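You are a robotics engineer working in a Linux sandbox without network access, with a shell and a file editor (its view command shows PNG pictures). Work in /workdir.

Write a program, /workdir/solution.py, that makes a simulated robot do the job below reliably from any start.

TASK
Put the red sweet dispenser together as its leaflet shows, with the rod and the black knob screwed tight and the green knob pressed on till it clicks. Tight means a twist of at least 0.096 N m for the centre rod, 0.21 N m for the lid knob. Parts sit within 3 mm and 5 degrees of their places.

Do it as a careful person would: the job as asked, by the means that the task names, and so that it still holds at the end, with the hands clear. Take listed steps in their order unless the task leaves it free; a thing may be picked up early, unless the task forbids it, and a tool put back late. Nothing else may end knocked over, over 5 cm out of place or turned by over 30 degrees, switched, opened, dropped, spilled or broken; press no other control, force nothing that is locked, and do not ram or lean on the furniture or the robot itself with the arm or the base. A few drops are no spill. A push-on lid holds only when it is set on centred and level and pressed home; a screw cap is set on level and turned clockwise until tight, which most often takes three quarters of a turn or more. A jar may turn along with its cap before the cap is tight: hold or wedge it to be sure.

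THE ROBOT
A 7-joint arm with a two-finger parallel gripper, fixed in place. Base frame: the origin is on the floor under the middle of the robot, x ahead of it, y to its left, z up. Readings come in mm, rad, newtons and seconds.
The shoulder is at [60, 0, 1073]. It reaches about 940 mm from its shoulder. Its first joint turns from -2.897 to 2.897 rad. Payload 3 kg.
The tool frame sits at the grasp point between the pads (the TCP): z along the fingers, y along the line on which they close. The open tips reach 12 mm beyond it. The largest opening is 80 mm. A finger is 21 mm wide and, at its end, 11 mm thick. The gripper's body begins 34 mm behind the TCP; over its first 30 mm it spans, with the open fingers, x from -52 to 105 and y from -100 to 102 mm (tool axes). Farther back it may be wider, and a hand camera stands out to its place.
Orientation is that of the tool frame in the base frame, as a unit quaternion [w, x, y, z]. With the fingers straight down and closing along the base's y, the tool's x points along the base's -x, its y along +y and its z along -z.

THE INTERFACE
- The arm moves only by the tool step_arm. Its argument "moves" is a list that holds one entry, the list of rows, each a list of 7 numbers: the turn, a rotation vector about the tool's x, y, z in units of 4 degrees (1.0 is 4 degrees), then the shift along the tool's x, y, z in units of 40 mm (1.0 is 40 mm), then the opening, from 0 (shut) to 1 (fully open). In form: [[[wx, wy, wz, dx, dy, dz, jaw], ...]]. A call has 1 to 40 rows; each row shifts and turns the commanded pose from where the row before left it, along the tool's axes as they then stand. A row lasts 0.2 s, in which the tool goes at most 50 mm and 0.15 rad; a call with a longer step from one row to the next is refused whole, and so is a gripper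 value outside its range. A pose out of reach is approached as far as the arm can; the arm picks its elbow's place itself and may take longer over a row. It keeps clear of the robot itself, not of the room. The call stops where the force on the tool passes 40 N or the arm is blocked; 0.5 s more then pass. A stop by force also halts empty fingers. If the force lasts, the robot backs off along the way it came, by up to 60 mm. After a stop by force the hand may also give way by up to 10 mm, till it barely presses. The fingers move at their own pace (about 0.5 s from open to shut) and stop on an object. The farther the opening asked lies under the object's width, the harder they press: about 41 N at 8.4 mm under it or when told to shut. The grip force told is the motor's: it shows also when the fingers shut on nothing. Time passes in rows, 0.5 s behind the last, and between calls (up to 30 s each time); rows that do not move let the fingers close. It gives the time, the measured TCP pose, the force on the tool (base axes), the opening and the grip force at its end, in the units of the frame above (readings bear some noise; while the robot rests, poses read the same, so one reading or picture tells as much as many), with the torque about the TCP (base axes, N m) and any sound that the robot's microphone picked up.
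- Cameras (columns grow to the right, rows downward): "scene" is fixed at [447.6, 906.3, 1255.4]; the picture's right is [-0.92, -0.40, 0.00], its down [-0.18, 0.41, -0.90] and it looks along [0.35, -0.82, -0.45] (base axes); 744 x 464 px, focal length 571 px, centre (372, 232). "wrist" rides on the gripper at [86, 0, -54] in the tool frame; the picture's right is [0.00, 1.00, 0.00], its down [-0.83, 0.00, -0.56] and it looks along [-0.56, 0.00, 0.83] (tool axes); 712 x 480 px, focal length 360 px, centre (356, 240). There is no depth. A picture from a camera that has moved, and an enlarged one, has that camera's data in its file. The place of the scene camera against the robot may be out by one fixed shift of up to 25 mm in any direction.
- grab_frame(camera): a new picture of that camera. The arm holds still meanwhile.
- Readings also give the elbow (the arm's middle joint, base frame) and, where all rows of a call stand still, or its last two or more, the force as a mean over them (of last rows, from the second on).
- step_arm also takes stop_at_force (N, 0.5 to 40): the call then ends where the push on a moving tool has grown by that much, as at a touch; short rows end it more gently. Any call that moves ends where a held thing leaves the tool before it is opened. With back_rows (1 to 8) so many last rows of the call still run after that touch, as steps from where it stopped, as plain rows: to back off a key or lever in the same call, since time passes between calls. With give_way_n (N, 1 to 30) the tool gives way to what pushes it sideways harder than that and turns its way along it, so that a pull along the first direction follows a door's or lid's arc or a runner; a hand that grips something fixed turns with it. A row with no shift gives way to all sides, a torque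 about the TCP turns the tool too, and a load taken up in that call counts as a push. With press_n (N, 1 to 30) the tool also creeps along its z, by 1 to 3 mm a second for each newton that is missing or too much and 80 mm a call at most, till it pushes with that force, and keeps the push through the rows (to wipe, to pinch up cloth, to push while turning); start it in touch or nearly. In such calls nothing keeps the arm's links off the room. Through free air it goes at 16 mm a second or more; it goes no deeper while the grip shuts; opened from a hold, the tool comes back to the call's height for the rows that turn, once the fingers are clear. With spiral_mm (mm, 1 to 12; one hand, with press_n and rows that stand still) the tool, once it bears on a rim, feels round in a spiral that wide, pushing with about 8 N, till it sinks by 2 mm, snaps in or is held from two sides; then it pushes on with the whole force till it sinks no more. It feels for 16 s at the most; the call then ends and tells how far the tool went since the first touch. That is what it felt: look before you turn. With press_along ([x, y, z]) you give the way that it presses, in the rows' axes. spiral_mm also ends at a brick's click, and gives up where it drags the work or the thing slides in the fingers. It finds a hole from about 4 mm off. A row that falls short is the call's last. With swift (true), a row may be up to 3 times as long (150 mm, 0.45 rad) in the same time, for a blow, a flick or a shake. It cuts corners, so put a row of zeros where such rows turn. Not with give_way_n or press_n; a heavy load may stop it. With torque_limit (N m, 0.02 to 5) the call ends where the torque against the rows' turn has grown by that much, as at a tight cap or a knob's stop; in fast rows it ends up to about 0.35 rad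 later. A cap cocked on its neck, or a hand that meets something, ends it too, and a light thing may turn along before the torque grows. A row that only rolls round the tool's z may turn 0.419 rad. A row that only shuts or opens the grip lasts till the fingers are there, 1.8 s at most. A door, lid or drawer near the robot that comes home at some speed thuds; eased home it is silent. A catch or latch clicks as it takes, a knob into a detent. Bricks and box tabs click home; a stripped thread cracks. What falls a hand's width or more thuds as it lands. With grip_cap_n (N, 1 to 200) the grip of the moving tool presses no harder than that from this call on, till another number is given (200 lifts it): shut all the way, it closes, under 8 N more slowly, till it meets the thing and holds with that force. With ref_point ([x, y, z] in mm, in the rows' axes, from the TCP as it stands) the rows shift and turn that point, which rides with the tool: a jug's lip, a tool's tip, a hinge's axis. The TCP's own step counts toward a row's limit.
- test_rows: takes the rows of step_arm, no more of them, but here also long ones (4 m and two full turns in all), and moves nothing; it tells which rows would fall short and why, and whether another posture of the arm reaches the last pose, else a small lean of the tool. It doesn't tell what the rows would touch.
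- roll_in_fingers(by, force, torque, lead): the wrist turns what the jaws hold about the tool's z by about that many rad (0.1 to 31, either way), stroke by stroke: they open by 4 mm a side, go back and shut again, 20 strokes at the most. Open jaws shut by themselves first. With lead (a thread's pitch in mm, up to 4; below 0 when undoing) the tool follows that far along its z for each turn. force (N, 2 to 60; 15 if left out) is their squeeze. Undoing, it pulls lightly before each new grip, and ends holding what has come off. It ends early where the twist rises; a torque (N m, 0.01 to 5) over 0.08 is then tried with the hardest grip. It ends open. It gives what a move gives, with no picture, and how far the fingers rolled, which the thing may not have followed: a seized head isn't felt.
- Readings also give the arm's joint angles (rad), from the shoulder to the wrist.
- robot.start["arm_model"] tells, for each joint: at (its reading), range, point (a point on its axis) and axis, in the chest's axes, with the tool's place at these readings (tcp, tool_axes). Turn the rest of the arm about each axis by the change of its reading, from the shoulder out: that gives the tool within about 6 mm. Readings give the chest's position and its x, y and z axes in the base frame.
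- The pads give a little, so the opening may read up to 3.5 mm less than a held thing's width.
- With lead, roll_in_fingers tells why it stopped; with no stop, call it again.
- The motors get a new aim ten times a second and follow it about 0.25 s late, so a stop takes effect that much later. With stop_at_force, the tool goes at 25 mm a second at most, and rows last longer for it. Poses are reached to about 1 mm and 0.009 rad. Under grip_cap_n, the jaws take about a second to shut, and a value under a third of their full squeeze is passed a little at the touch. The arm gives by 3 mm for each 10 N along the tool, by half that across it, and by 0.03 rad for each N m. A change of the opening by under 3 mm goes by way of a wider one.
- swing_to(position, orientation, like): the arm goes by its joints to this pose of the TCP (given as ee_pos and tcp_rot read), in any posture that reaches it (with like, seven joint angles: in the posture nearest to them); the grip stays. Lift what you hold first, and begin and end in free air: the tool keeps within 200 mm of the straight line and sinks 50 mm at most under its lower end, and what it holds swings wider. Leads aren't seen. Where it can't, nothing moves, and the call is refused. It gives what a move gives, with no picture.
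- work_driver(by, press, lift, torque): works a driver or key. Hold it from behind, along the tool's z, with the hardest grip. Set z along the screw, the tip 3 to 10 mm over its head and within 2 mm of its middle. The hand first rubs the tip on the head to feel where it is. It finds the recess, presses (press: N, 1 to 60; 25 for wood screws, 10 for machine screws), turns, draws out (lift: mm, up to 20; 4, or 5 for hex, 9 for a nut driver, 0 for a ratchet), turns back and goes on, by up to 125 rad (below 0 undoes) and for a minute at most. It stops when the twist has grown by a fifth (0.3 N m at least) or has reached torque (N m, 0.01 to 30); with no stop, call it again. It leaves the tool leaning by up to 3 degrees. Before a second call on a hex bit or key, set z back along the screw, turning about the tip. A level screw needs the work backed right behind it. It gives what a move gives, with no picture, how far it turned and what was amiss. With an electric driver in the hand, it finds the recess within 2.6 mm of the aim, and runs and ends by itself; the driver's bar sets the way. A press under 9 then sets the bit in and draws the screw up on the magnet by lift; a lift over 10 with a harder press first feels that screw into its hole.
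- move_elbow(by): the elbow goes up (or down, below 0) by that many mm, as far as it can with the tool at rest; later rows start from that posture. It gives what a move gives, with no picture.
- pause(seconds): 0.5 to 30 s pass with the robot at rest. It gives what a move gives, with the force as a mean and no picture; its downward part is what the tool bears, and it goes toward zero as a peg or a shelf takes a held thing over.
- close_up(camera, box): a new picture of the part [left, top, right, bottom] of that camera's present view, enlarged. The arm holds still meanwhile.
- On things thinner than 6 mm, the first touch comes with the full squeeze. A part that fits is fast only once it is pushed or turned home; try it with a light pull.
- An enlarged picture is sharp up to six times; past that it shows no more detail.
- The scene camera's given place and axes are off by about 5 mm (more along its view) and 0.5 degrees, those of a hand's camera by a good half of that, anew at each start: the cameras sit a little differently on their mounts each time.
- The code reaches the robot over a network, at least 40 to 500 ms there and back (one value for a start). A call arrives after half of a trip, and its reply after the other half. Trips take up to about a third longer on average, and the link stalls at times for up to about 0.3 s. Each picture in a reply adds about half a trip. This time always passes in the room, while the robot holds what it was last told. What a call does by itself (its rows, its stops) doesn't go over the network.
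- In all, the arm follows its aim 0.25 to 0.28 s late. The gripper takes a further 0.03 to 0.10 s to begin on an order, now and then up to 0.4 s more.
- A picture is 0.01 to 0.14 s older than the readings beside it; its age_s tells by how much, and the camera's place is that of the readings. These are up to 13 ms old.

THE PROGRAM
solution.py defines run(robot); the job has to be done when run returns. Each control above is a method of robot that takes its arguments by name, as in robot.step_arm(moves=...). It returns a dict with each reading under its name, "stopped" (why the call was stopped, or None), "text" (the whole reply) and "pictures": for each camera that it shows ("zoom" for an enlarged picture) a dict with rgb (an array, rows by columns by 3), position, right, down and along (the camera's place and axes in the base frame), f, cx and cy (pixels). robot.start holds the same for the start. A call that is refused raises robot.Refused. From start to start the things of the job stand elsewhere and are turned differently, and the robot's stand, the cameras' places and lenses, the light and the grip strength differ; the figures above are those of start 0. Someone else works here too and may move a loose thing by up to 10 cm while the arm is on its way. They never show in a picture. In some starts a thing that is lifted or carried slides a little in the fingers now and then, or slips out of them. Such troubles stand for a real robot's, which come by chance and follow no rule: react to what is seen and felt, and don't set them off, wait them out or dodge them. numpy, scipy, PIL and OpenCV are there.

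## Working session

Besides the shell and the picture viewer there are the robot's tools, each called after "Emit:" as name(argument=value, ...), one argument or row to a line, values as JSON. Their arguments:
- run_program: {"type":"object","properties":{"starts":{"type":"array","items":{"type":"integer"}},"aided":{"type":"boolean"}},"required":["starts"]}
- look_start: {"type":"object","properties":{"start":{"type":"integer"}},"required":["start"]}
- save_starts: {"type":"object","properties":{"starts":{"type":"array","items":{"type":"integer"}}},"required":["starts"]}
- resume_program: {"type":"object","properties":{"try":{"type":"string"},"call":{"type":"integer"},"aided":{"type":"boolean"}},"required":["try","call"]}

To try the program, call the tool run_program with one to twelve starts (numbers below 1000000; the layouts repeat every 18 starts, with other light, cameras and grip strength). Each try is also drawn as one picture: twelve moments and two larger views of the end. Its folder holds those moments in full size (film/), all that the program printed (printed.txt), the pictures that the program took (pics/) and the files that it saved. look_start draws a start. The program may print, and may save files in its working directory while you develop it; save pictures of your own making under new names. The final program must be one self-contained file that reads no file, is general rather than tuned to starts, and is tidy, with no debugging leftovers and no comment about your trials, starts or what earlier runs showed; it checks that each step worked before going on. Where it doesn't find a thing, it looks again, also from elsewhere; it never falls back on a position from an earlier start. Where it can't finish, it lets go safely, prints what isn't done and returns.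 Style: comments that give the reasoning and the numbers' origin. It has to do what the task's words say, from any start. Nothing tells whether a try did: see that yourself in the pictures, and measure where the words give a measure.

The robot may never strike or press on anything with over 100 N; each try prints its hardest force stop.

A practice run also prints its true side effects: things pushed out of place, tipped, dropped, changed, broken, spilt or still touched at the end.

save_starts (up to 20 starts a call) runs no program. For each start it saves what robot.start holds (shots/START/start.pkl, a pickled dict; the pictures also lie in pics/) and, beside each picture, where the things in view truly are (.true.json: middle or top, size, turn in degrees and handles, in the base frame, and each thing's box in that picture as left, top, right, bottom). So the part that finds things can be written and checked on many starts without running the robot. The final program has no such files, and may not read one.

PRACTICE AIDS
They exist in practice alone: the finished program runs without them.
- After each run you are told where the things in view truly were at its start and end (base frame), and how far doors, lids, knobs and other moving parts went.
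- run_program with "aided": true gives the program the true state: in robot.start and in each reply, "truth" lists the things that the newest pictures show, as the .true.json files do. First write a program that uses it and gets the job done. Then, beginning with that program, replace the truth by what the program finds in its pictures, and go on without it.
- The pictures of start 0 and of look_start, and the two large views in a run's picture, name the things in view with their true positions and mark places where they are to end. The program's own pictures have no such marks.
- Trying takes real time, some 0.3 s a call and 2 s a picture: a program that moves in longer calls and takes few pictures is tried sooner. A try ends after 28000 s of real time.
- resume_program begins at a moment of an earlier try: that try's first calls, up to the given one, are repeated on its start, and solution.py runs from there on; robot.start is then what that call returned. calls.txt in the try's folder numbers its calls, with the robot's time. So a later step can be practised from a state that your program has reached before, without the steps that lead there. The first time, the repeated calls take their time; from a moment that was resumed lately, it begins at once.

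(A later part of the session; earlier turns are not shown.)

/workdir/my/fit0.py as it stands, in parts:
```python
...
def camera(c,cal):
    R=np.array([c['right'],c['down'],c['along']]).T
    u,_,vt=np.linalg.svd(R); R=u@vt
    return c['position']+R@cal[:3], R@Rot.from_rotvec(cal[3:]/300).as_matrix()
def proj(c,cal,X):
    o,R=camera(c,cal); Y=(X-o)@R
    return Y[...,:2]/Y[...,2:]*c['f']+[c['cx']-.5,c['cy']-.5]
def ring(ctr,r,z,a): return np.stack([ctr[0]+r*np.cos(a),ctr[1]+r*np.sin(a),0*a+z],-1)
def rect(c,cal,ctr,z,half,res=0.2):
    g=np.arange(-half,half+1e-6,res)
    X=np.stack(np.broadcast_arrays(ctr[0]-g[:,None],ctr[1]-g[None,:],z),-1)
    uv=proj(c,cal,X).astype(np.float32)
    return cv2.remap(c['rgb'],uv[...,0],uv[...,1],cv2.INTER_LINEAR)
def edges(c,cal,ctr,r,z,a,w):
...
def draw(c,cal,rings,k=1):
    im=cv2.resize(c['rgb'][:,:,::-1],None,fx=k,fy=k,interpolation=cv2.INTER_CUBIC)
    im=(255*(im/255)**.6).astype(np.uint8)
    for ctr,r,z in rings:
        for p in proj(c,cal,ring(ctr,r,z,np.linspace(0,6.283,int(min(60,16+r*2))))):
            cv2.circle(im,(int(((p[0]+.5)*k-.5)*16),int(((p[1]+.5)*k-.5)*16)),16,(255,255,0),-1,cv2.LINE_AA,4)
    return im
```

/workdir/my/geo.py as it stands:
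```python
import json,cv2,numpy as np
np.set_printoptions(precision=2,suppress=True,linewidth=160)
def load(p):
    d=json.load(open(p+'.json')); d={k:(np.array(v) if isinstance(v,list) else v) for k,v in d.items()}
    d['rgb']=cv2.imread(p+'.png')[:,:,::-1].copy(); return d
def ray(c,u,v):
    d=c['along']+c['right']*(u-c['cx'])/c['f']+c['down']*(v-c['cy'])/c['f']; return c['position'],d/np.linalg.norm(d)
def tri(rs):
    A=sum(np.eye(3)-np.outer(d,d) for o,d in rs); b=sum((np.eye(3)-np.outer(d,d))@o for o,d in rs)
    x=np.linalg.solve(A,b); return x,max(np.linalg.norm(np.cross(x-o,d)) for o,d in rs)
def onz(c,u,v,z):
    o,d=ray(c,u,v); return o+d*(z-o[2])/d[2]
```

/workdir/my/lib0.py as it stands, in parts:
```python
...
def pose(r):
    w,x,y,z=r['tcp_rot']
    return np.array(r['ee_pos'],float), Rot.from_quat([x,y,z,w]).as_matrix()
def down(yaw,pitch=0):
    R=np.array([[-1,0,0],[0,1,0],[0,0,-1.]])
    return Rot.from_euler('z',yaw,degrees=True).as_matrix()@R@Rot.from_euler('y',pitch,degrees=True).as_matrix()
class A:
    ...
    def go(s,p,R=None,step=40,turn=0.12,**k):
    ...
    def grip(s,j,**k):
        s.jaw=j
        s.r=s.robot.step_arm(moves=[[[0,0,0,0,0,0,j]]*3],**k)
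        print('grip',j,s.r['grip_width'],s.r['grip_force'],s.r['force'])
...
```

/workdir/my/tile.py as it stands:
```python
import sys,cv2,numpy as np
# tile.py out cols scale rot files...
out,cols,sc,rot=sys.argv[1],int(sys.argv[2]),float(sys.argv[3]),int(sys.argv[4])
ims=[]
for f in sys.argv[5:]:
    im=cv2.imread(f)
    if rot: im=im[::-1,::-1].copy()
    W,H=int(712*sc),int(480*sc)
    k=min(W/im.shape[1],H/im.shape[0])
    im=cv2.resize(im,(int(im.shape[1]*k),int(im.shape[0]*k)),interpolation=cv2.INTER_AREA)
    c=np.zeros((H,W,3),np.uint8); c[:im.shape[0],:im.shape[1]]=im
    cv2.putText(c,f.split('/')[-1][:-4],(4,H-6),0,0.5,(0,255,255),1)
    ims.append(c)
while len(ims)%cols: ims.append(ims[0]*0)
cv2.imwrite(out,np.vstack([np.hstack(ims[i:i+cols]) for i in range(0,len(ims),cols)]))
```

View /workdir/my/t1.png

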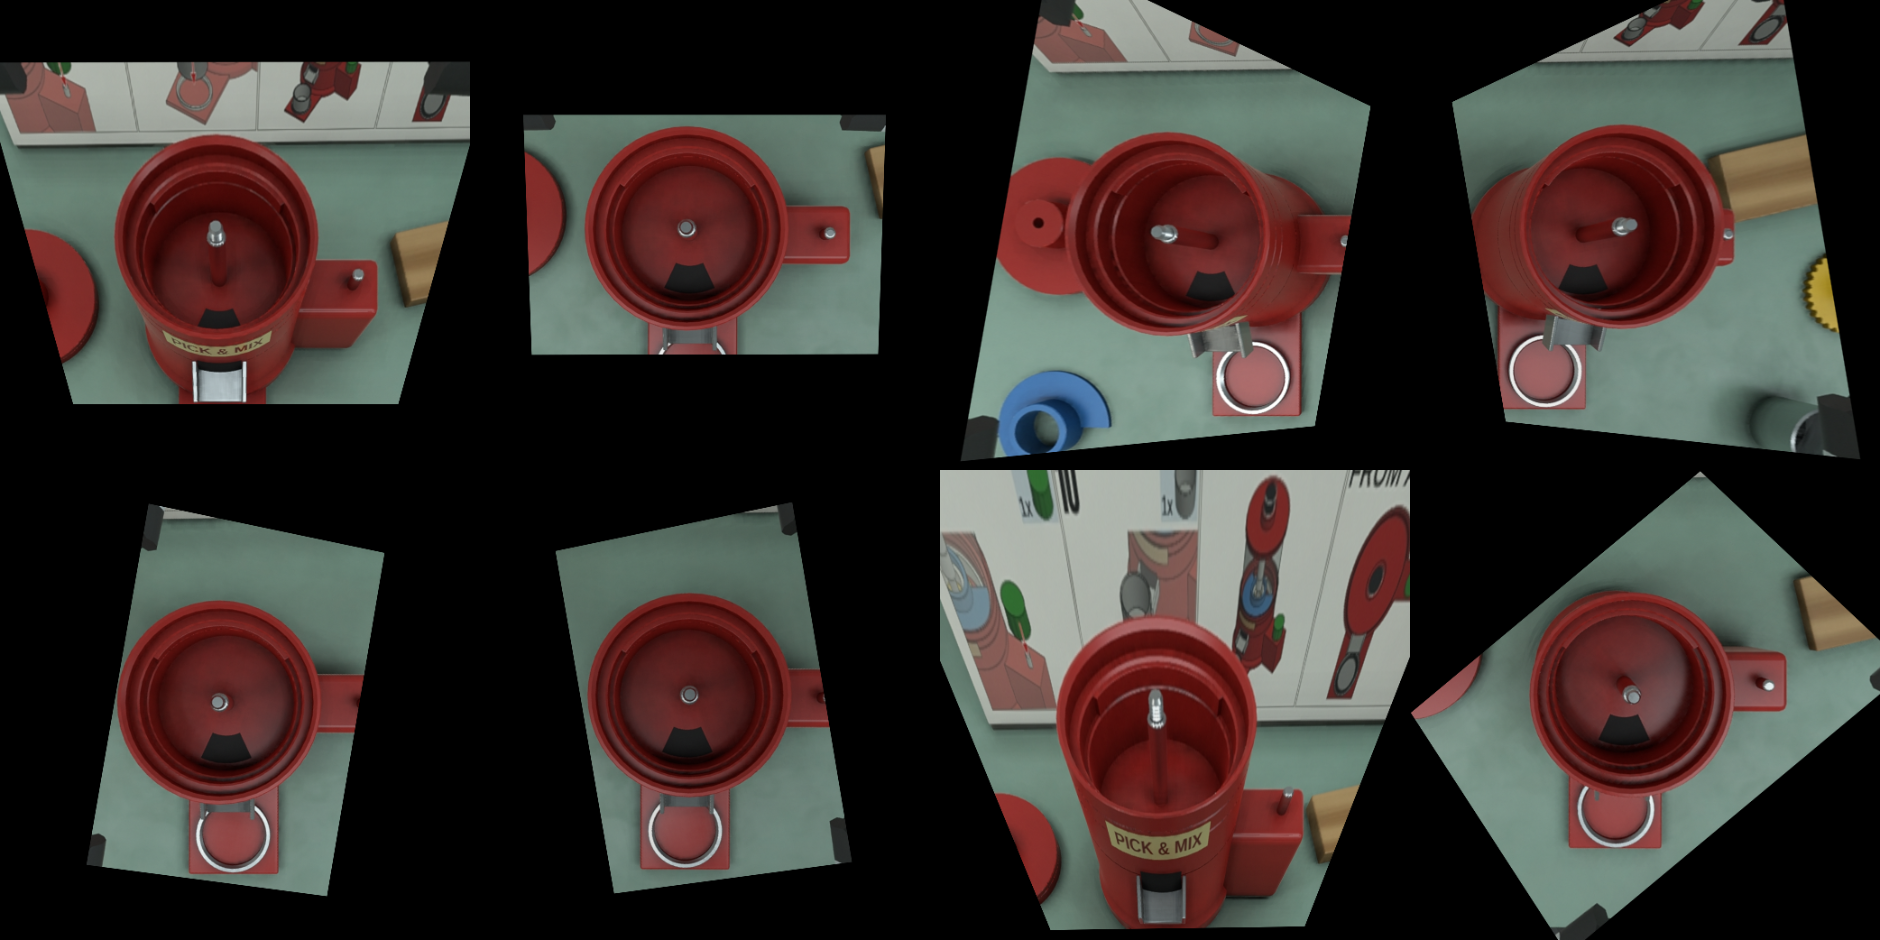

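```bash
cd /workdir; cat > my/basefit.py <<'E'
from fit0 import *
P='runs/005_start1/pics/'
C=[load(P+f'0{i}_zoom') for i in (38,41,45,49,53,57,60,64)]
# params: cal6, cx,cy, zr, ro, ri, tx,ty,tz,tri,tro
x=np.r_[np.zeros(6),634,56,844,59,55.5,524,56,749,27,31]
def rings(x): return [(x[6:8],x[9],x[8]),(x[6:8],x[10],x[8]),(x[11:13],x[14],x[13]),(x[11:13],x[15],x[13])]
A=np.linspace(0,6.283,120,endpoint=False)
for it,w in enumerate([14,12,8,6,5,4,3,3,2,2]):
    sel=[0] if it<3 else [0,1,2,3]
    E=[(c,j,*edges(c,x[:6],*rings(x)[j],A,w if j<2 else min(w,4))) for c in C for j in sel]
    def f(x):
        R=rings(x)
        return np.concatenate([((proj(c,x[:6],ring(*R[j],a))-p)*n).sum(1) for c,j,a,p,n in E]+[x[:6]/10])
    s=least_squares(f,x,loss='cauchy',f_scale=max(.3,w/5)); x=s.x
    print(x,np.median(abs(s.fun)),len(s.fun))
R=rings(x)
for c,j,a,p,n in E:
    if j==0: print(np.percentile(abs(((proj(c,x[:6],ring(*R[j],a))-p)*n).sum(1)),[25,50,75]))
np.save('my/x1.npy',x)
cv2.imwrite('my/t1.png',np.vstack([np.hstack([draw(C[i],x[:6],R) for i in k]) for k in [(0,2),(3,6)]]))
E
python3 my/basefit.py
```

```text
[  4.15  -5.35  -4.32  -6.04  -6.14   0.09 635.03  56.47 841.11  59.2   55.5  524.    56.   749.    27.    31.  ] 3.1655008015757247 891
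[ -1.57  -3.4  -18.18  -3.18  -0.52   0.43 636.12  57.14 841.54  61.56  55.5  524.    56.   749.    27.    31.  ] 2.6524506106887697 925
[ -1.39  -4.07 -20.8   -3.92  -1.06   5.12 636.4   57.18 841.89  62.16  55.5  524.    56.   749.    27.    31.  ] 2.221735114949568 936
[ -1.71  -1.92 -16.75  -1.54  -0.79   2.37 636.88  57.58 841.11  61.16  55.08 523.69  55.19 748.47  27.47  30.74] 2.0324801268361252 2512
[ -1.97   0.45 -14.26   0.99  -0.49  -0.11 636.78  57.63 841.23  60.4   54.61 523.18  54.41 747.76  28.02  30.43] 1.919641989970005 2563
[ -2.12   2.68  -7.46   3.33  -0.26  -2.07 636.61  57.32 841.05  58.66  53.14 524.93  53.74 748.44  28.02  29.47] 1.6188339451897802 2536
[ -2.4    3.69  -4.01   4.37   0.04  -2.64 636.56  57.1  841.06  57.85  52.34 525.91  53.55 748.74  27.94  28.87] 1.3320734935378882 2403
[ -2.3    4.11  -3.     4.72  -0.06  -2.46 636.6   57.05 841.14  57.61  52.09 525.82  53.76 748.65  28.03  28.38] 1.2898354900570022 2424
[ -2.33   4.25  -1.25   4.84   0.01  -2.52 636.61  56.92 841.06  57.21  51.72 526.34  53.72 749.16  27.81  27.96] 0.8774660292886531 2055
[ -2.31   4.48   0.13   5.05  -0.01  -2.31 636.62  56.82 841.    56.89  51.42 526.73  53.73 749.49  27.61  27.64] 0.8690037998836545 2052
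[0.45 0.72 1.21]
[0.64 1.06 1.58]
[0.53 0.97 1.35]
[0.62 1.09 1.64]
[0.51 0.89 1.56]
[0.62 1.3  1.82]
[0.35 0.91 1.41]
[0.62 0.91 1.63]
```

View /workdir/my/t1.png

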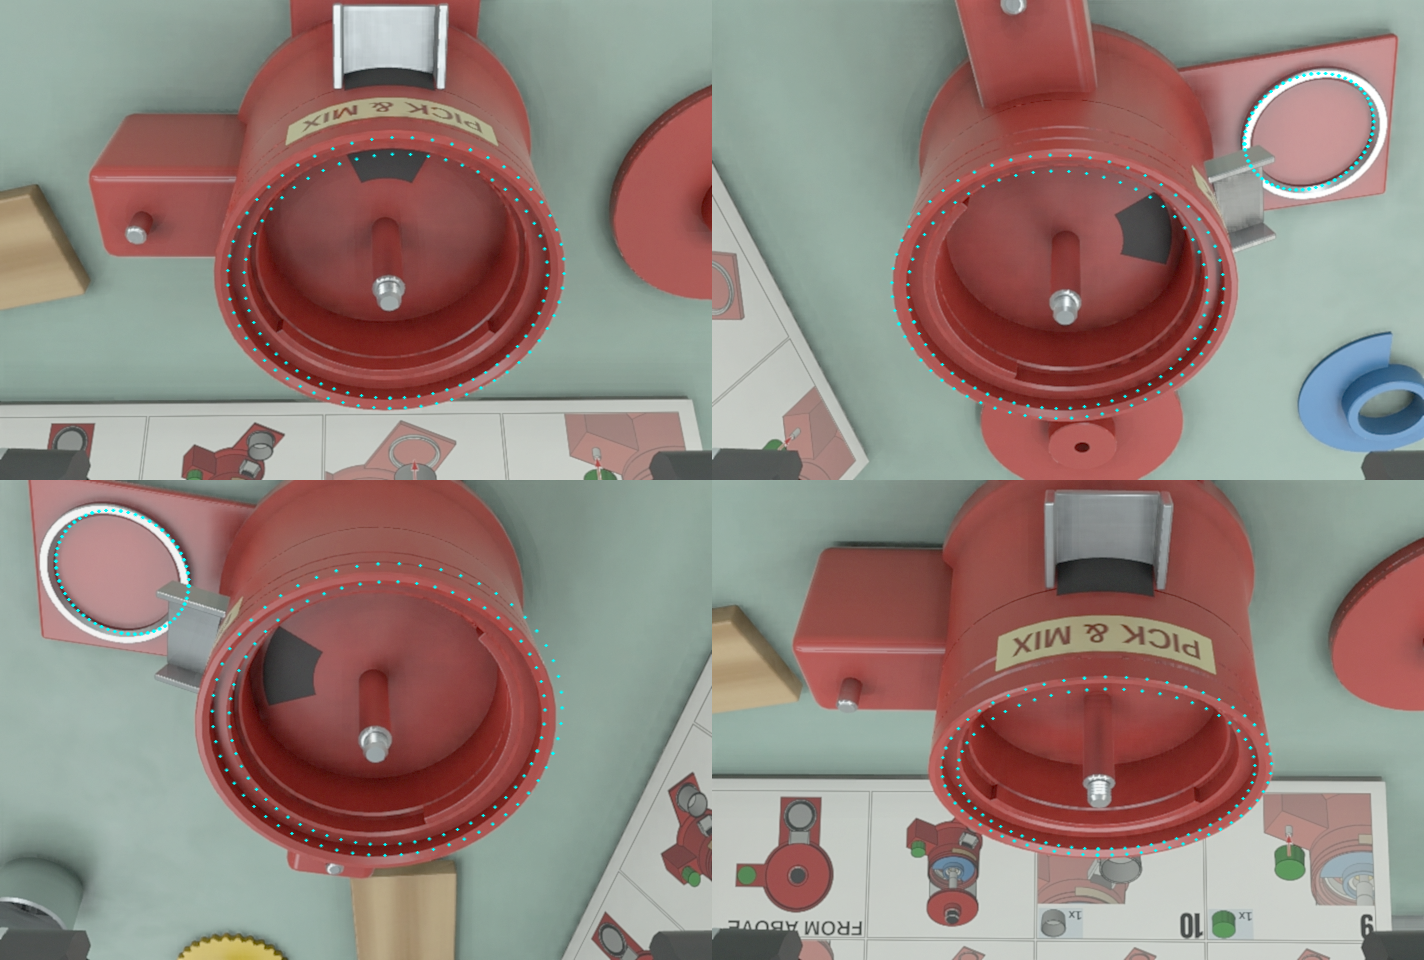

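```bash
cd /workdir; python3 - <<'E'
import sys; sys.path.insert(0,'my')
from fit0 import *
P='runs/005_start1/pics/'
C=[load(P+f'0{i}_zoom') for i in (38,41,45,49,53,57,60,64)]
# stud top, pin top read off the overlay
obs={'stud':{0:(389,302),2:(1066-712,313),3:(376,753-480),6:(1099-712,800-480)},'pin':{0:(135,236),2:(1012-712,5),3:(335,869-480),6:(846-712,705-480)}}
for k,o in obs.items(): print(k,tri([ray(C[i],*p) for i,p in o.items()]))
E
sed -i 's/634,56,844,59,55.5,524,56,749,27,31/634,56,843.5,58,55,524,56,749,26.5,30.5/; s/\[14,12,8,6,5,4,3,3,2,2\]/[7,6,5,4,4,3,3,2,2,2]/; s/\[x\[:6\]\/10\]/[x[:6]\/1]/; s/sel=\[0\] if it<3 else/sel=/' my/basefit.py; python3 my/basefit.py
```

```text
stud (array([633.45,  55.72, 850.26]), np.float64(2.6223023052971133))
pin (array([633.59, -37.4 , 811.74]), np.float64(2.519927397232383))
[ -3.75  -0.79  -4.63  -0.08   2.46   1.15 633.71  55.01 842.38  59.77  55.37 522.15  56.21 747.09  27.5   30.78] 1.4274219661002507 2682
[ -4.08  -0.32   0.12   0.6    2.49   0.19 633.55  54.53 841.94  58.65  54.08 524.43  55.37 748.73  27.23  29.95] 0.9073470418038623 2885
[ -3.65  -0.97   0.37  -0.32   1.92  -0.56 633.5   54.5  842.25  58.53  53.94 524.87  54.72 750.24  27.11  29.53] 0.8311750461251375 2937
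[ -3.19  -1.86   0.05  -1.54   1.31  -0.72 633.47  54.5  842.46  58.59  53.99 524.76  54.42 751.3   26.8   29.4 ] 0.6986281603882165 2926
[ -2.81  -2.17   0.05  -1.94   0.83  -0.64 633.47  54.5  842.48  58.6   54.   524.6   54.44 751.62  26.62  29.37] 0.6475312206974073 2915
[ -2.73  -2.3   -0.12  -2.13   0.72  -0.57 633.47  54.5  842.57  58.63  54.01 524.5   54.47 751.8   26.48  29.36] 0.5965224401034126 2851
[ -2.67  -2.31  -0.    -2.15   0.65  -0.57 633.46  54.49 842.56  58.6   53.99 524.55  54.49 751.84  26.47  29.35] 0.5795898138374863 2856
[ -2.49  -2.39   0.18  -2.25   0.43  -0.11 633.47  54.47 842.56  58.56  53.94 524.72  54.7  752.    26.43  29.34] 0.5045057736654612 2612
[ -2.34  -2.45   0.13  -2.32   0.23  -0.   633.47  54.47 842.56  58.57  53.95 524.77  54.78 752.    26.47  29.39] 0.475740375829961 2617
[ -2.25  -2.5    0.12  -2.39   0.12  -0.03 633.47  54.47 842.57  58.58  53.95 524.8   54.8  751.97  26.48  29.42] 0.48490104184172034 2621
[0.22 0.44 1.07]
[0.24 0.45 0.6 ]
[0.18 0.45 1.02]
[0.5  0.93 1.39]
[0.23 0.49 0.76]
[0.16 0.37 0.66]
[0.21 0.48 1.38]
[0.25 0.58 1.15]
```

```bash
cd /workdir; cat > my/partfit.py <<'E'
from fit0 import *
cal=np.load('my/x1.npy')[:6]
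P='runs/004_start1/pics/'
parts={'gear':(36,(592,-215),[(12,760),(6,760),(36.5,745)]),
'cup':(41,(474,-155),[(27.2,774),(25.5,774)]),
'guard':(59,(489,240),[(24,755),(18.5,755),(48,743)]),
'wheel':(65,(565,394),[(18,766),(12.5,766),(45,754),(41.5,754)]),
'lid':(70,(653,223),[(19,764),(4.5,764),(59,750)]),
'drum':(76,(834,360),[(54,850),(51,850),(54,740),(51,740)]),
'green':(53,(646,-322),[(17,764)]),
'black':(53,(706,-330),[(15,760)]),
'rod':(47,(712,-238),[(9,855),(3.2,879)])}
A=np.linspace(0,6.283,90,endpoint=False); ims=[]
for n,(i,ctr,rs) in parts.items():
    c=load(P+f'{i:03d}_zoom'); x0=np.r_[ctr,np.ravel(rs)].astype(float); x=x0.copy()
    wt=np.r_[.5,.5,np.ravel([(.1,.3 if z!=rs[0][1] else 30) for r,z in rs])]
    for w in [9,7,5,4,3,3,2,2]:
        E=[(j,*edges(c,cal,x[:2],x[2+2*j],x[3+2*j],A,w)) for j in range(len(rs))]
        f=lambda x:np.concatenate([((proj(c,cal,ring(x[:2],x[2+2*j],x[3+2*j],a))-p)*nn).sum(1) for j,a,p,nn in E]+[(x-x0)*wt])
        s=least_squares(f,x,loss='cauchy',f_scale=max(.5,w/4)); x=s.x
    print(n,x,np.median(abs(s.fun)).round(2),[len(e[1]) for e in E])
    ims.append(cv2.resize(draw(c,cal,[(x[:2],x[2+2*j],x[3+2*j]) for j in range(len(rs))]),(620,418),interpolation=cv2.INTER_AREA))
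cv2.imwrite('my/t1.png',np.vstack([np.hstack(ims[i:i+3]) for i in (0,3,6)]))
E
python3 my/partfit.py
```

```text
gear [ 591.84 -215.79   11.92  759.43    5.87  760.     37.26  744.84] 0.21 [89, 90, 65]
cup [ 474.24 -155.48   27.3   772.57   25.86  774.  ] 0.37 [75, 89]
guard [488.84 238.89  26.14 755.    17.71 755.    47.99 739.41] 0.47 [17, 11, 5]
wheel [564.93 393.61  17.88 765.38  12.4  766.    44.55 753.79  40.48 754.38] 0.29 [89, 90, 90, 69]
lid [652.62 222.84  19.43 763.56   4.38 764.    58.15 749.86] 0.24 [89, 90, 90]
drum [835.66 360.02  54.55 847.79  52.3  850.    54.02 743.72  50.05 741.85] 0.43 [77, 67, 77, 81]
green [ 647.19 -321.65   16.83  764.  ] 0.11 [88]
black [ 706.81 -329.72   14.85  760.  ] 0.19 [86]
rod [ 709.64 -238.92    8.73  855.      2.91  881.86] 0.14 [86, 90]
```

View /workdir/my/t1.png

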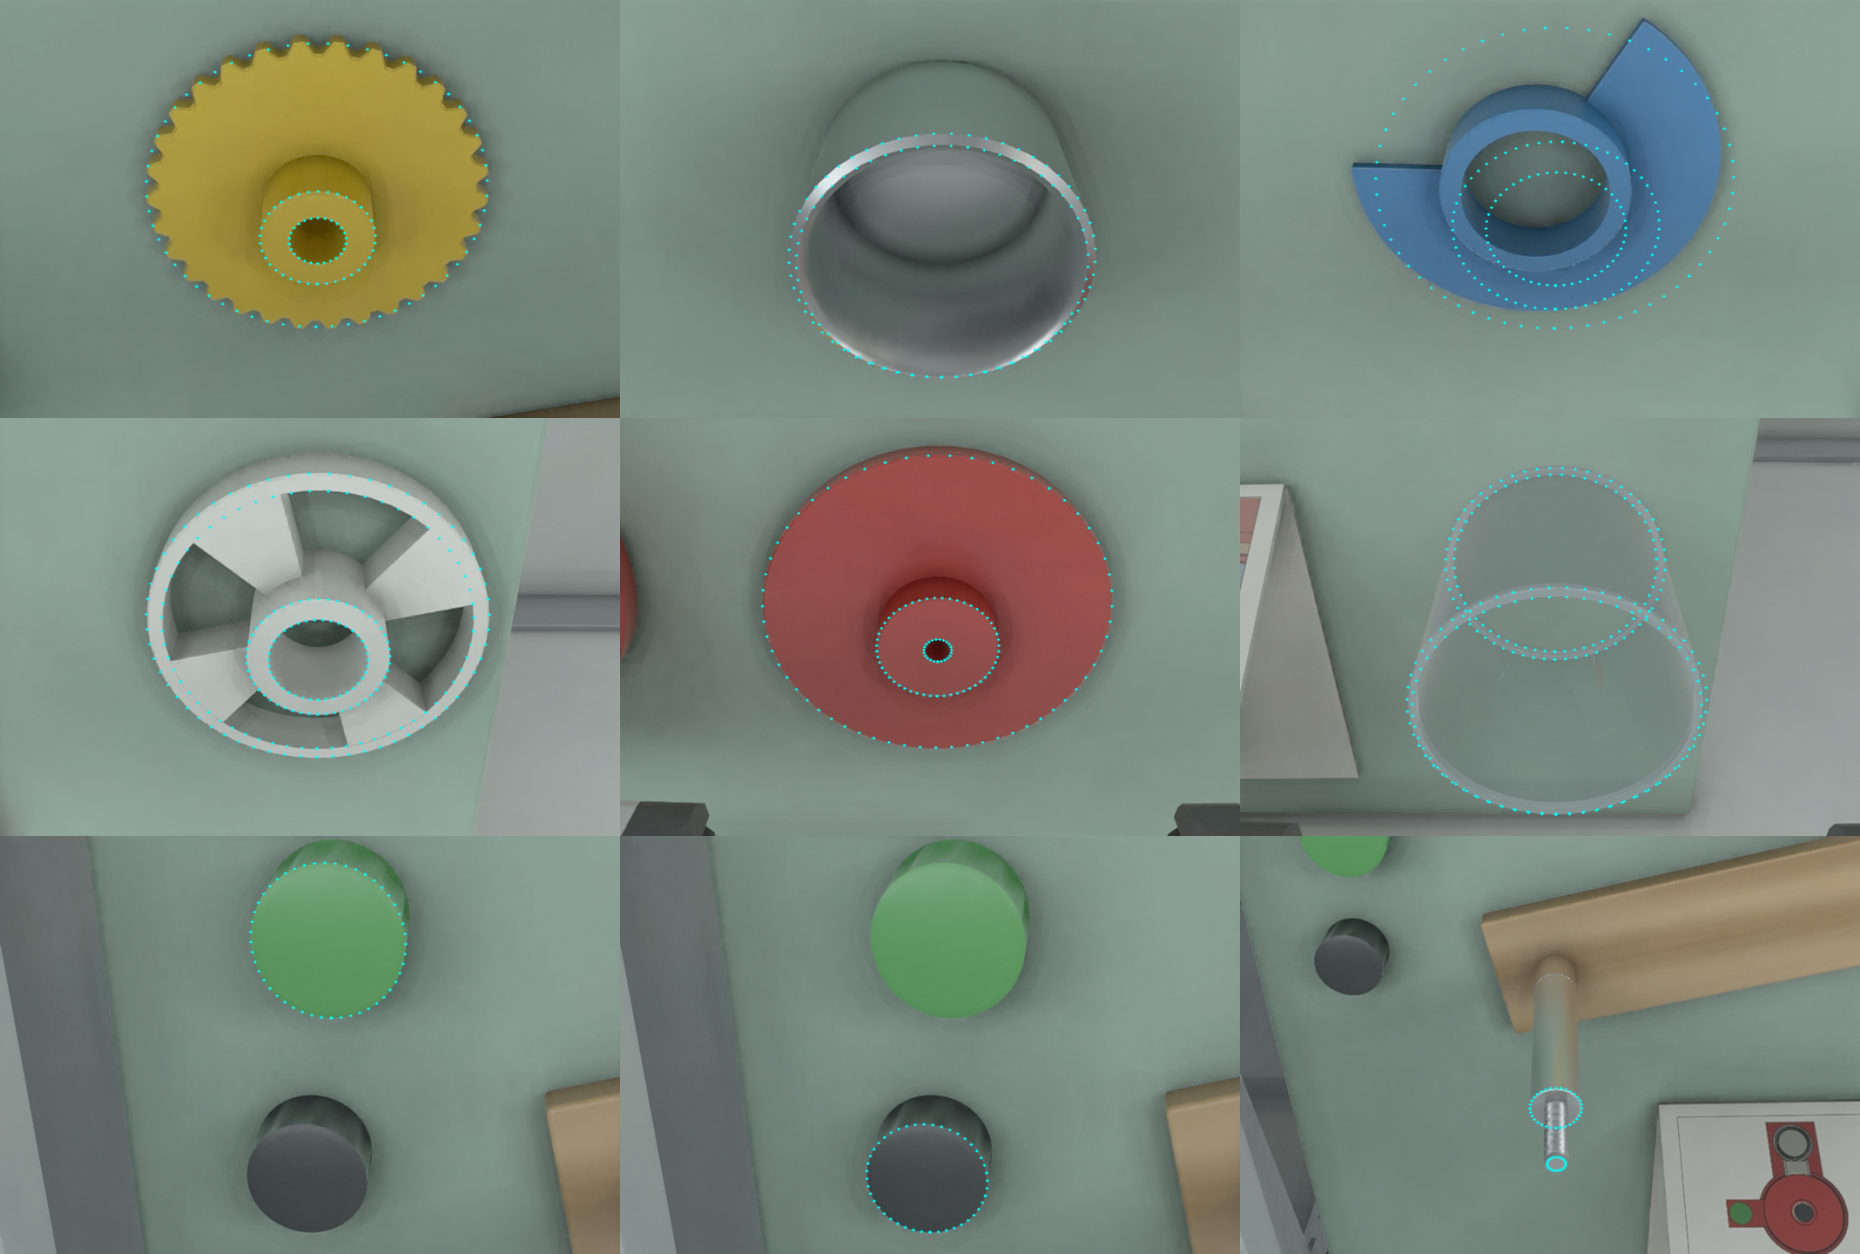

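```bash
cd /workdir; cat my/lib0.py > solution.py; cat >> solution.py <<'E'
def run(robot):
    a=A(robot)
    sc=robot.start['pictures']['scene']
    def shot(pt,rad):
        d=np.array(pt)-sc['position']; z=d@sc['along']
        u=sc['cx']+sc['f']*(d@sc['right'])/z; v=sc['cy']+sc['f']*(d@sc['down'])/z; h=sc['f']*rad/z
        robot.close_up(camera='scene',box=[int(max(0,u-h*1.3)),int(max(0,v-h)),int(min(744,u+h*1.3)),int(min(464,v+h))])
    a.go([450,200,1000],down(0))
    a.go([420,300,860],down(0)); shot([420,300,950],130)
    a.grip(0.3); a.go([420,300,860],down(90)); shot([420,300,950],130)
    a.go([420,300,860],down(-90)); shot([420,300,950],130)
    robot.grab_frame(camera='wrist')
    a.grip(0); robot.grab_frame(camera='wrist')
    shot([560,55,790],70)
E
```

```text
(no output)
```

Emit:
run_program(
  starts=[1],
)

```text
start 1: the program ran to its end; ended at 17 s after 12 calls; force stops 0; side effects: none; picture: runs/006_start1/film.png
truly, at the start (base frame, mm): drive gear middle [592.0, -215.0, 750.0], turned 85.0 degrees; portion wheel middle [565.0, 394.0, 753.0], turned -167.0 degrees; guard plate middle [489.0, 240.0, 747.0], turned 118.0 degrees; dispenser drum middle [834.0, 360.0, 795.0], turned -113.0 degrees; dispenser lid middle [653.0, 223.0, 752.0], turned -124.0 degrees; catch cup middle [474.0, -155.0, 757.0], turned 50.0 degrees; centre rod middle [712.0, -238.0, 816.0], turned -77.0 degrees; lid knob middle [706.0, -330.0, 750.0], turned 166.0 degrees; turning knob middle [646.0, -322.0, 752.0], turned -113.0 degrees; dispenser base middle [594.0, 31.0, 795.0], turned -90.0 degrees; peg board middle [699.0, -182.0, 754.0], turned -77.0 degrees
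truly, at the end (base frame, mm): portion wheel middle [565.0, 394.0, 753.0], turned -167.0 degrees; guard plate middle [489.0, 240.0, 747.0], turned 118.0 degrees; dispenser drum middle [834.0, 360.0, 795.0], turned -113.0 degrees; dispenser lid middle [653.0, 223.0, 752.0], turned -124.0 degrees; centre rod middle [712.0, -238.0, 816.0], turned -77.0 degrees; lid knob middle [706.0, -330.0, 750.0], turned 166.0 degrees; dispenser base middle [594.0, 31.0, 795.0], turned -90.0 degrees
go [ 450  200 1000] err [0.5 0.2 1.2] [-0.11  0.    0.  ] F [0.5, -0.3, 0.4] w 80.4 None []
go [420 300 860] err [-0.6  0.5 -0.7] [-0.23  0.    0.  ] F [-0.4, 0.3, -0.5] w 80.4 None []
grip 0.3 24.4 0.0 [0.2, -0.6, 0.2]
go [420 300 860] err [-0.3  0.1 -1.3] [-0.16  0.    0.  ] F [-0.1, 0.0, 0.3] w 24.4 None []
go [420 300 860] err [-0.1  0.1 -0.9] [ 0.32  0.   -0.32] F [0.8, -0.6, -0.5] w 24.4 None []
grip 0 0.0 23.3 [-0.2, -0.2, 0.4]
```

```bash
cd /workdir; R=$(ls -d runs/* | tail -1); ls $R/pics | grep png | tr '\n' ' '; python3 my/tile.py my/t1.png 3 0.9 0 $(ls $R/pics/*.png | tail -n +3)
```

```text
000_scene.png 000_wrist.png 003_zoom.png 007_zoom.png 010_zoom.png 011_wrist.png 013_wrist.png 014_zoom.png 
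```

View /workdir/my/t1.png

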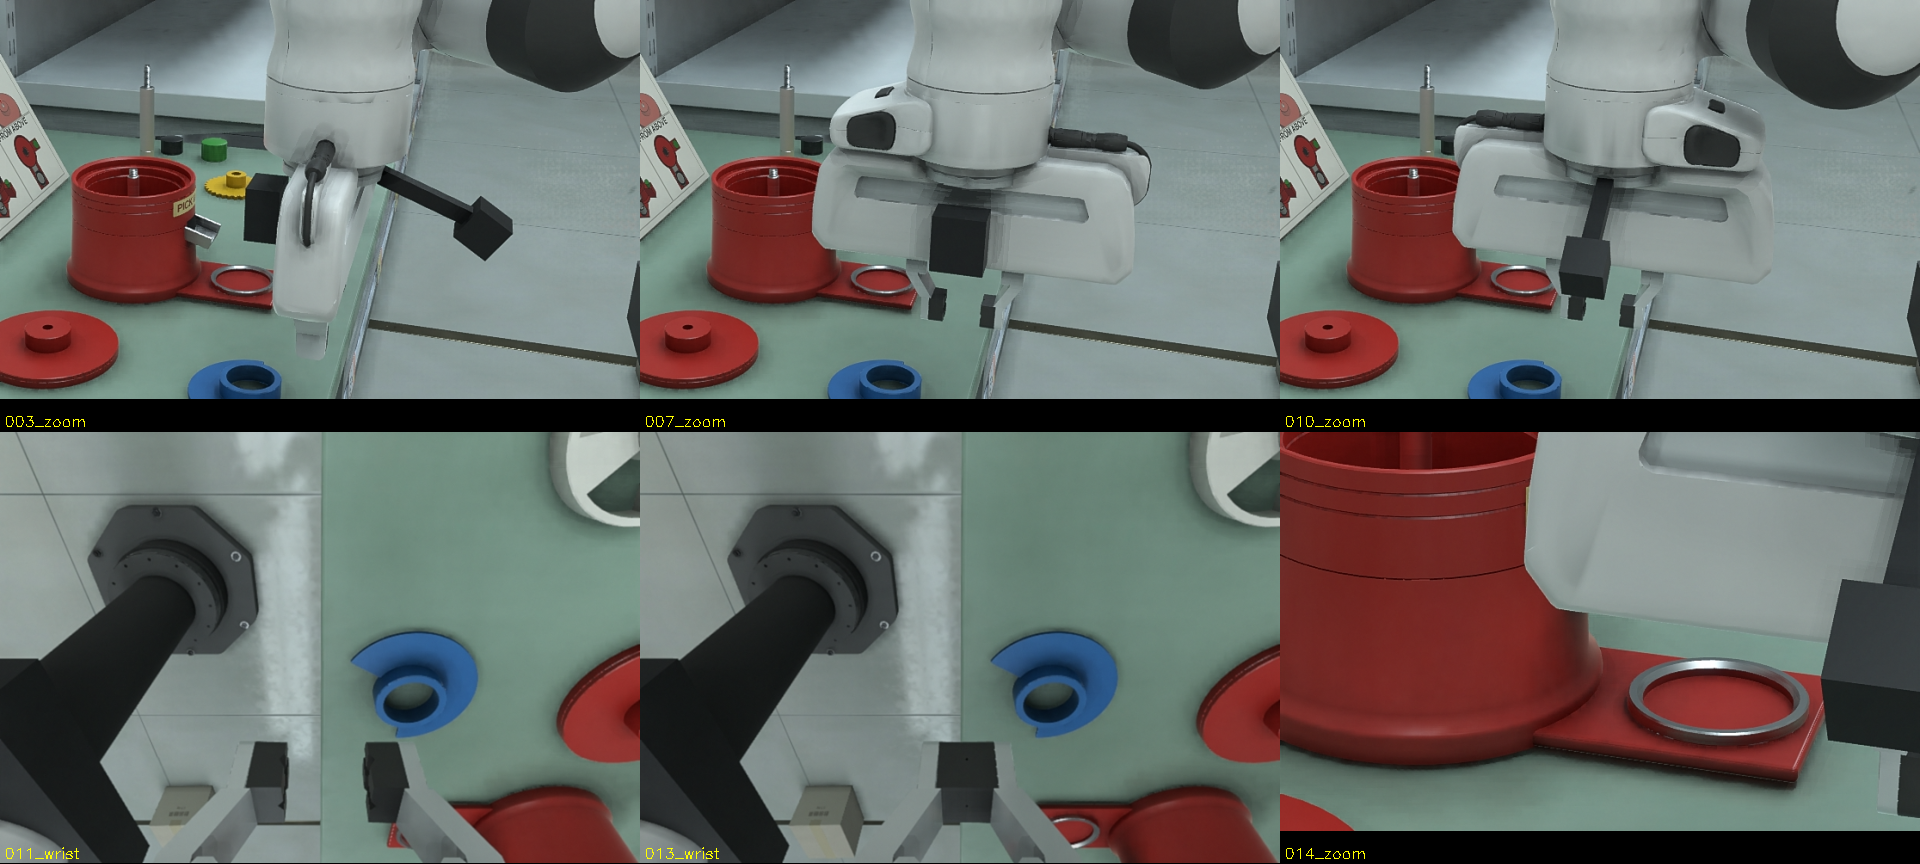

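```bash
cd /workdir; python3 - <<'E'
import sys; sys.path.insert(0,'my')
from fit0 import *
cal=np.load('my/x1.npy')[:6]
P='runs/005_start1/pics/'
C=[load(P+f'0{i}_zoom') for i in (38,41,45,49,53,57,60,64)]
def ray2(c,u,v):
    o,R=camera(c,cal); d=R@[(u+.5-c['cx'])/c['f'],(v+.5-c['cy'])/c['f'],1]; return o,d/np.linalg.norm(d)
obs={'stud':{0:(389,302),2:(1066-712,313),3:(376,753-480),6:(1099-712,800-480)},'pin':{0:(135,236),2:(1012-712,5),3:(335,869-480),6:(846-712,705-480)},
'floor-':{0:(357,182),2:(404,215),3:(314,214)},'floor+':{0:(413,182),2:(410,256),3:(321,173)},
'chute-':{0:(337,6),2:(560,150),3:(157,193),6:(337,12)},'chute+':{0:(443,6),2:(562,237),3:(159,111),6:(456,12)},
'pinfoot':{0:(142,222),6:(139,210)},'key-':{0:(282,331),2:(256,203),3:(424,338),6:(288,321)},'key+':{0:(490,330),2:(304,376),3:(478,150),6:(484,321)},
'shoulder':{0:(388,288),2:(354,301),3:(375,260),6:(387,306)},'boxcorner':{0:(92,178),6:(84,168)},'boxc2':{0:(106,255),6:(103,228)}}
for k,o in obs.items():
    x,e=tri([ray2(C[i],*p) for i,p in o.items()]); print(k,x-[633.5,54.5,740],round(e,2))
ctr=(633.47,54.47)
ims=[rect(C[i],cal,(633.47+dx,54.47+dy),z,h,h/310)[:,:,::-1] for i,z,dx,dy,h in [(1,843,0,0,62),(1,851,0,0,10),(1,812,0,-93,25)]]
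ims=[(255*(im[:620,:620]/255)**.6).astype(np.uint8) for im in ims]
cv2.imwrite('my/t1.png',np.hstack(ims))
E
```

```text
stud [ -0.    -0.17 109.6 ] 0.66
pin [ -0.03 -93.33  71.76] 1.12
floor- [-20.69  -9.6   67.27] 0.87
floor+ [-20.71   9.53  68.03] 0.33
chute- [-81.2  -17.79  52.97] 1.78
chute+ [-81.39  18.05  54.83] 2.62
pinfoot [ -1.1  -92.31  64.12] 0.11
key- [ 25.73 -37.88  95.15] 1.89
key+ [25.91 39.21 94.6 ] 1.4
shoulder [ -0.16  -0.08 103.35] 0.71
boxcorner [ -15.87 -110.46   56.42] 0.02
boxc2 [  18.64 -112.03   58.21] 0.57
```

View /workdir/my/t1.png

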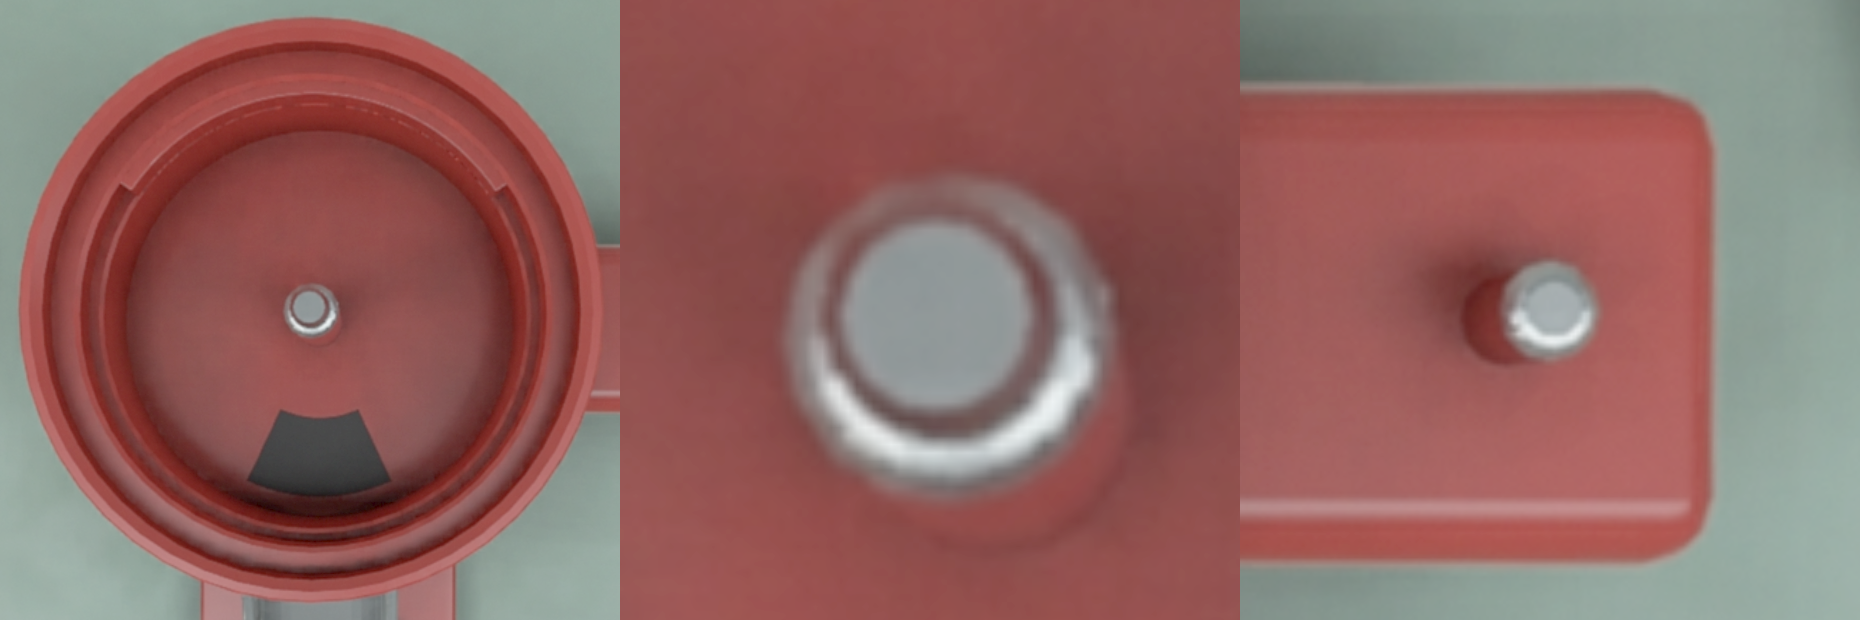

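```bash
cd /workdir
python3 - <<'E'
import json,numpy as np
np.set_printoptions(precision=0,suppress=True,linewidth=200)
for s in range(18):
    t={x['name']:x for c in ['scene','wrist'] for x in json.load(open(f'shots/{s}/pics/000_{c}.true.json'))['things']}
    if 'dispenser base' not in t: continue
    b=t['dispenser base']; a=np.radians(b['yaw']+90); R=np.array([[np.cos(a),-np.sin(a)],[np.sin(a),np.cos(a)]])
    o=np.array(b['centre'][:2])+R@[39.5,23.5]
    print(s,o,'robot',R.T@([60,0]-o),*[f"{n.split()[-1][:4]}{R.T@(np.array(x['centre'][:2])-o)}" for n,x in t.items() if 'base' not in n])
E
cat my/lib0.py > solution.py; cat >> solution.py <<'E'
import pickle
def run(robot):
    a=A(robot)
    log=[]
    def shot(box=None):
        r=robot.pause(seconds=0.5)
        p=robot.grab_frame(camera='wrist')['pictures']['wrist'] if box is None else robot.close_up(camera='wrist',box=box)['pictures']['zoom']
        P,R=pose(r); Rc=np.array([p['right'],p['down'],p['along']]).T
        print('mount',np.round(R.T@(p['position']-P),2),np.round((R.T@Rc).T.ravel(),4),np.round(P-pose(a.r)[0],1))
        a.r=r
    B=np.array([633.5,54.5,0])
    a.go([520,0,1000],down(0))
    for yaw,pitch,z in [(0,0,880),(85,0,880),(-85,0,880),(-85,0,960),(0,25,960),(85,0,960),(0,-25,900)]:
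        a.go(B+[0,0,z],down(yaw,pitch)); shot()
    a.go([480,55,1080],down(0,15)); shot()
    a.go([500,300,1080],down(0,15)); shot()
    a.go([480,-190,1080],down(0,15)); shot()
E
```

```text
1 [634.  54.] robot [-574.  -54.] gear[ -42. -270.] whee[-68. 340.] plat[-144.  186.] drum[200. 306.] lid[ 20. 168.] cup[-160. -210.] rod[  78. -292.] knob[  72. -384.] knob[  12. -376.] boar[  66. -236.]
3 [ 522. -374.] robot [-591.  -62.] gear[ -97. -197.] whee[-167.  314.] plat[-159.  185.] drum[127. 315.] lid[-25. 194.] cup[-122. -308.] rod[ 102. -279.] knob[ -12. -296.] knob[  93. -371.]
4 [515. 239.] robot [-491.  153.] gear[ -31. -188.] whee[-53. 280.] plat[-58. 124.] drum[104. 305.] lid[ 86. 141.] cup[ -80. -348.] rod[ 100. -276.] knob[-120. -151.] knob[ 102. -395.]
5 [338. 558.] robot [-591. -197.] gear[-100. -226.] whee[-148.  283.] plat[-137.  141.] drum[ 31. 312.] lid[ 33. 150.] cup[ -36. -328.] rod[  68. -281.] knob[  -4. -254.] knob[-108. -399.]
6 [338. 558.] robot [-591. -197.] gear[-115. -184.] whee[-144.  275.] plat[-127.  141.] drum[ 26. 301.] lid[ 60. 147.] cup[ -98. -320.] rod[  79. -360.] knob[ 131. -378.] knob[105.  27.] boar[  75. -302.]
7 [409. 558.] robot [-641. -147.] gear[-134. -254.] whee[-116.  314.] plat[-136.  164.] drum[105. 313.] lid[ 74. 160.] cup[-140. -374.] rod[  47. -330.] knob[ -34. -257.] knob[ 141. -341.]
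8 [374. 452.] robot [-542.  -97.] gear[-110. -187.] whee[-47. 322.] plat[-94. 155.] drum[142. 304.] lid[ 59. 156.] cup[-126. -288.] rod[  14. -295.] knob[ 109. -237.] knob[ 149. -313.]
10 [409. 487.] robot [-591.  -97.] gear[ -75. -190.] whee[ 43. 293.] plat[-73. 148.] drum[200. 291.] lid[ 74. 148.] cup[-116. -298.] rod[  53. -311.] knob[ -71. -378.] knob[-190. -289.] boar[  62. -254.]
11 [338. 487.] robot [-541. -147.] gear[ -62. -192.] whee[-101.  302.] plat[-154.  165.] drum[ 42. 305.] lid[ 64. 154.] cup[-149. -382.] rod[ 139. -322.] knob[109. -69.] knob[ 118. -136.] boar[ 115. -270.]
12 [338. 558.] robot [-591. -197.] gear[ -23. -234.] whee[-128.  286.] plat[-119.  133.] drum[ 79. 295.] lid[ 74. 154.] cup[ -49. -339.] rod[  88. -332.] knob[-158. -345.] knob[-197.  -58.] leaf[249. -70.] boar[  84. -274.]
13 [409. 558.] robot [-641. -147.] gear[ -98. -171.] whee[-128.  304.] plat[-91. 184.] drum[ 84. 334.] lid[ 29. 184.] cup[-196. -366.] rod[  -3. -349.] knob[  60. -259.] knob[-194.  -49.] boar[   7. -291.]
15 [268. 558.] robot [-542. -247.] gear[-138. -332.] whee[-104.  297.] plat[-71. 141.] drum[ 50. 305.] lid[ 67. 155.] cup[-165. -195.] rod[  54. -320.] knob[  46. -359.] knob[  95. -183.]
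16 [303. 593.] robot [-591. -247.] gear[ -20. -211.] whee[-117.  350.] plat[-83. 136.] drum[ 31. 287.] lid[ 74. 148.] cup[ -54. -309.] rod[ 100. -289.] knob[  57. -312.] knob[-188. -185.]
17 [ 558. -268.] robot [-542. -162.] gear[-145. -342.] whee[-112.  332.] plat[-123.  217.] drum[ 54. 299.] lid[ 74. 148.] cup[  73. -272.] rod[ -20. -368.] knob[-176.  -52.] knob[  71. -373.] boar[ -30. -310.] leaf[255.  -2.]
```

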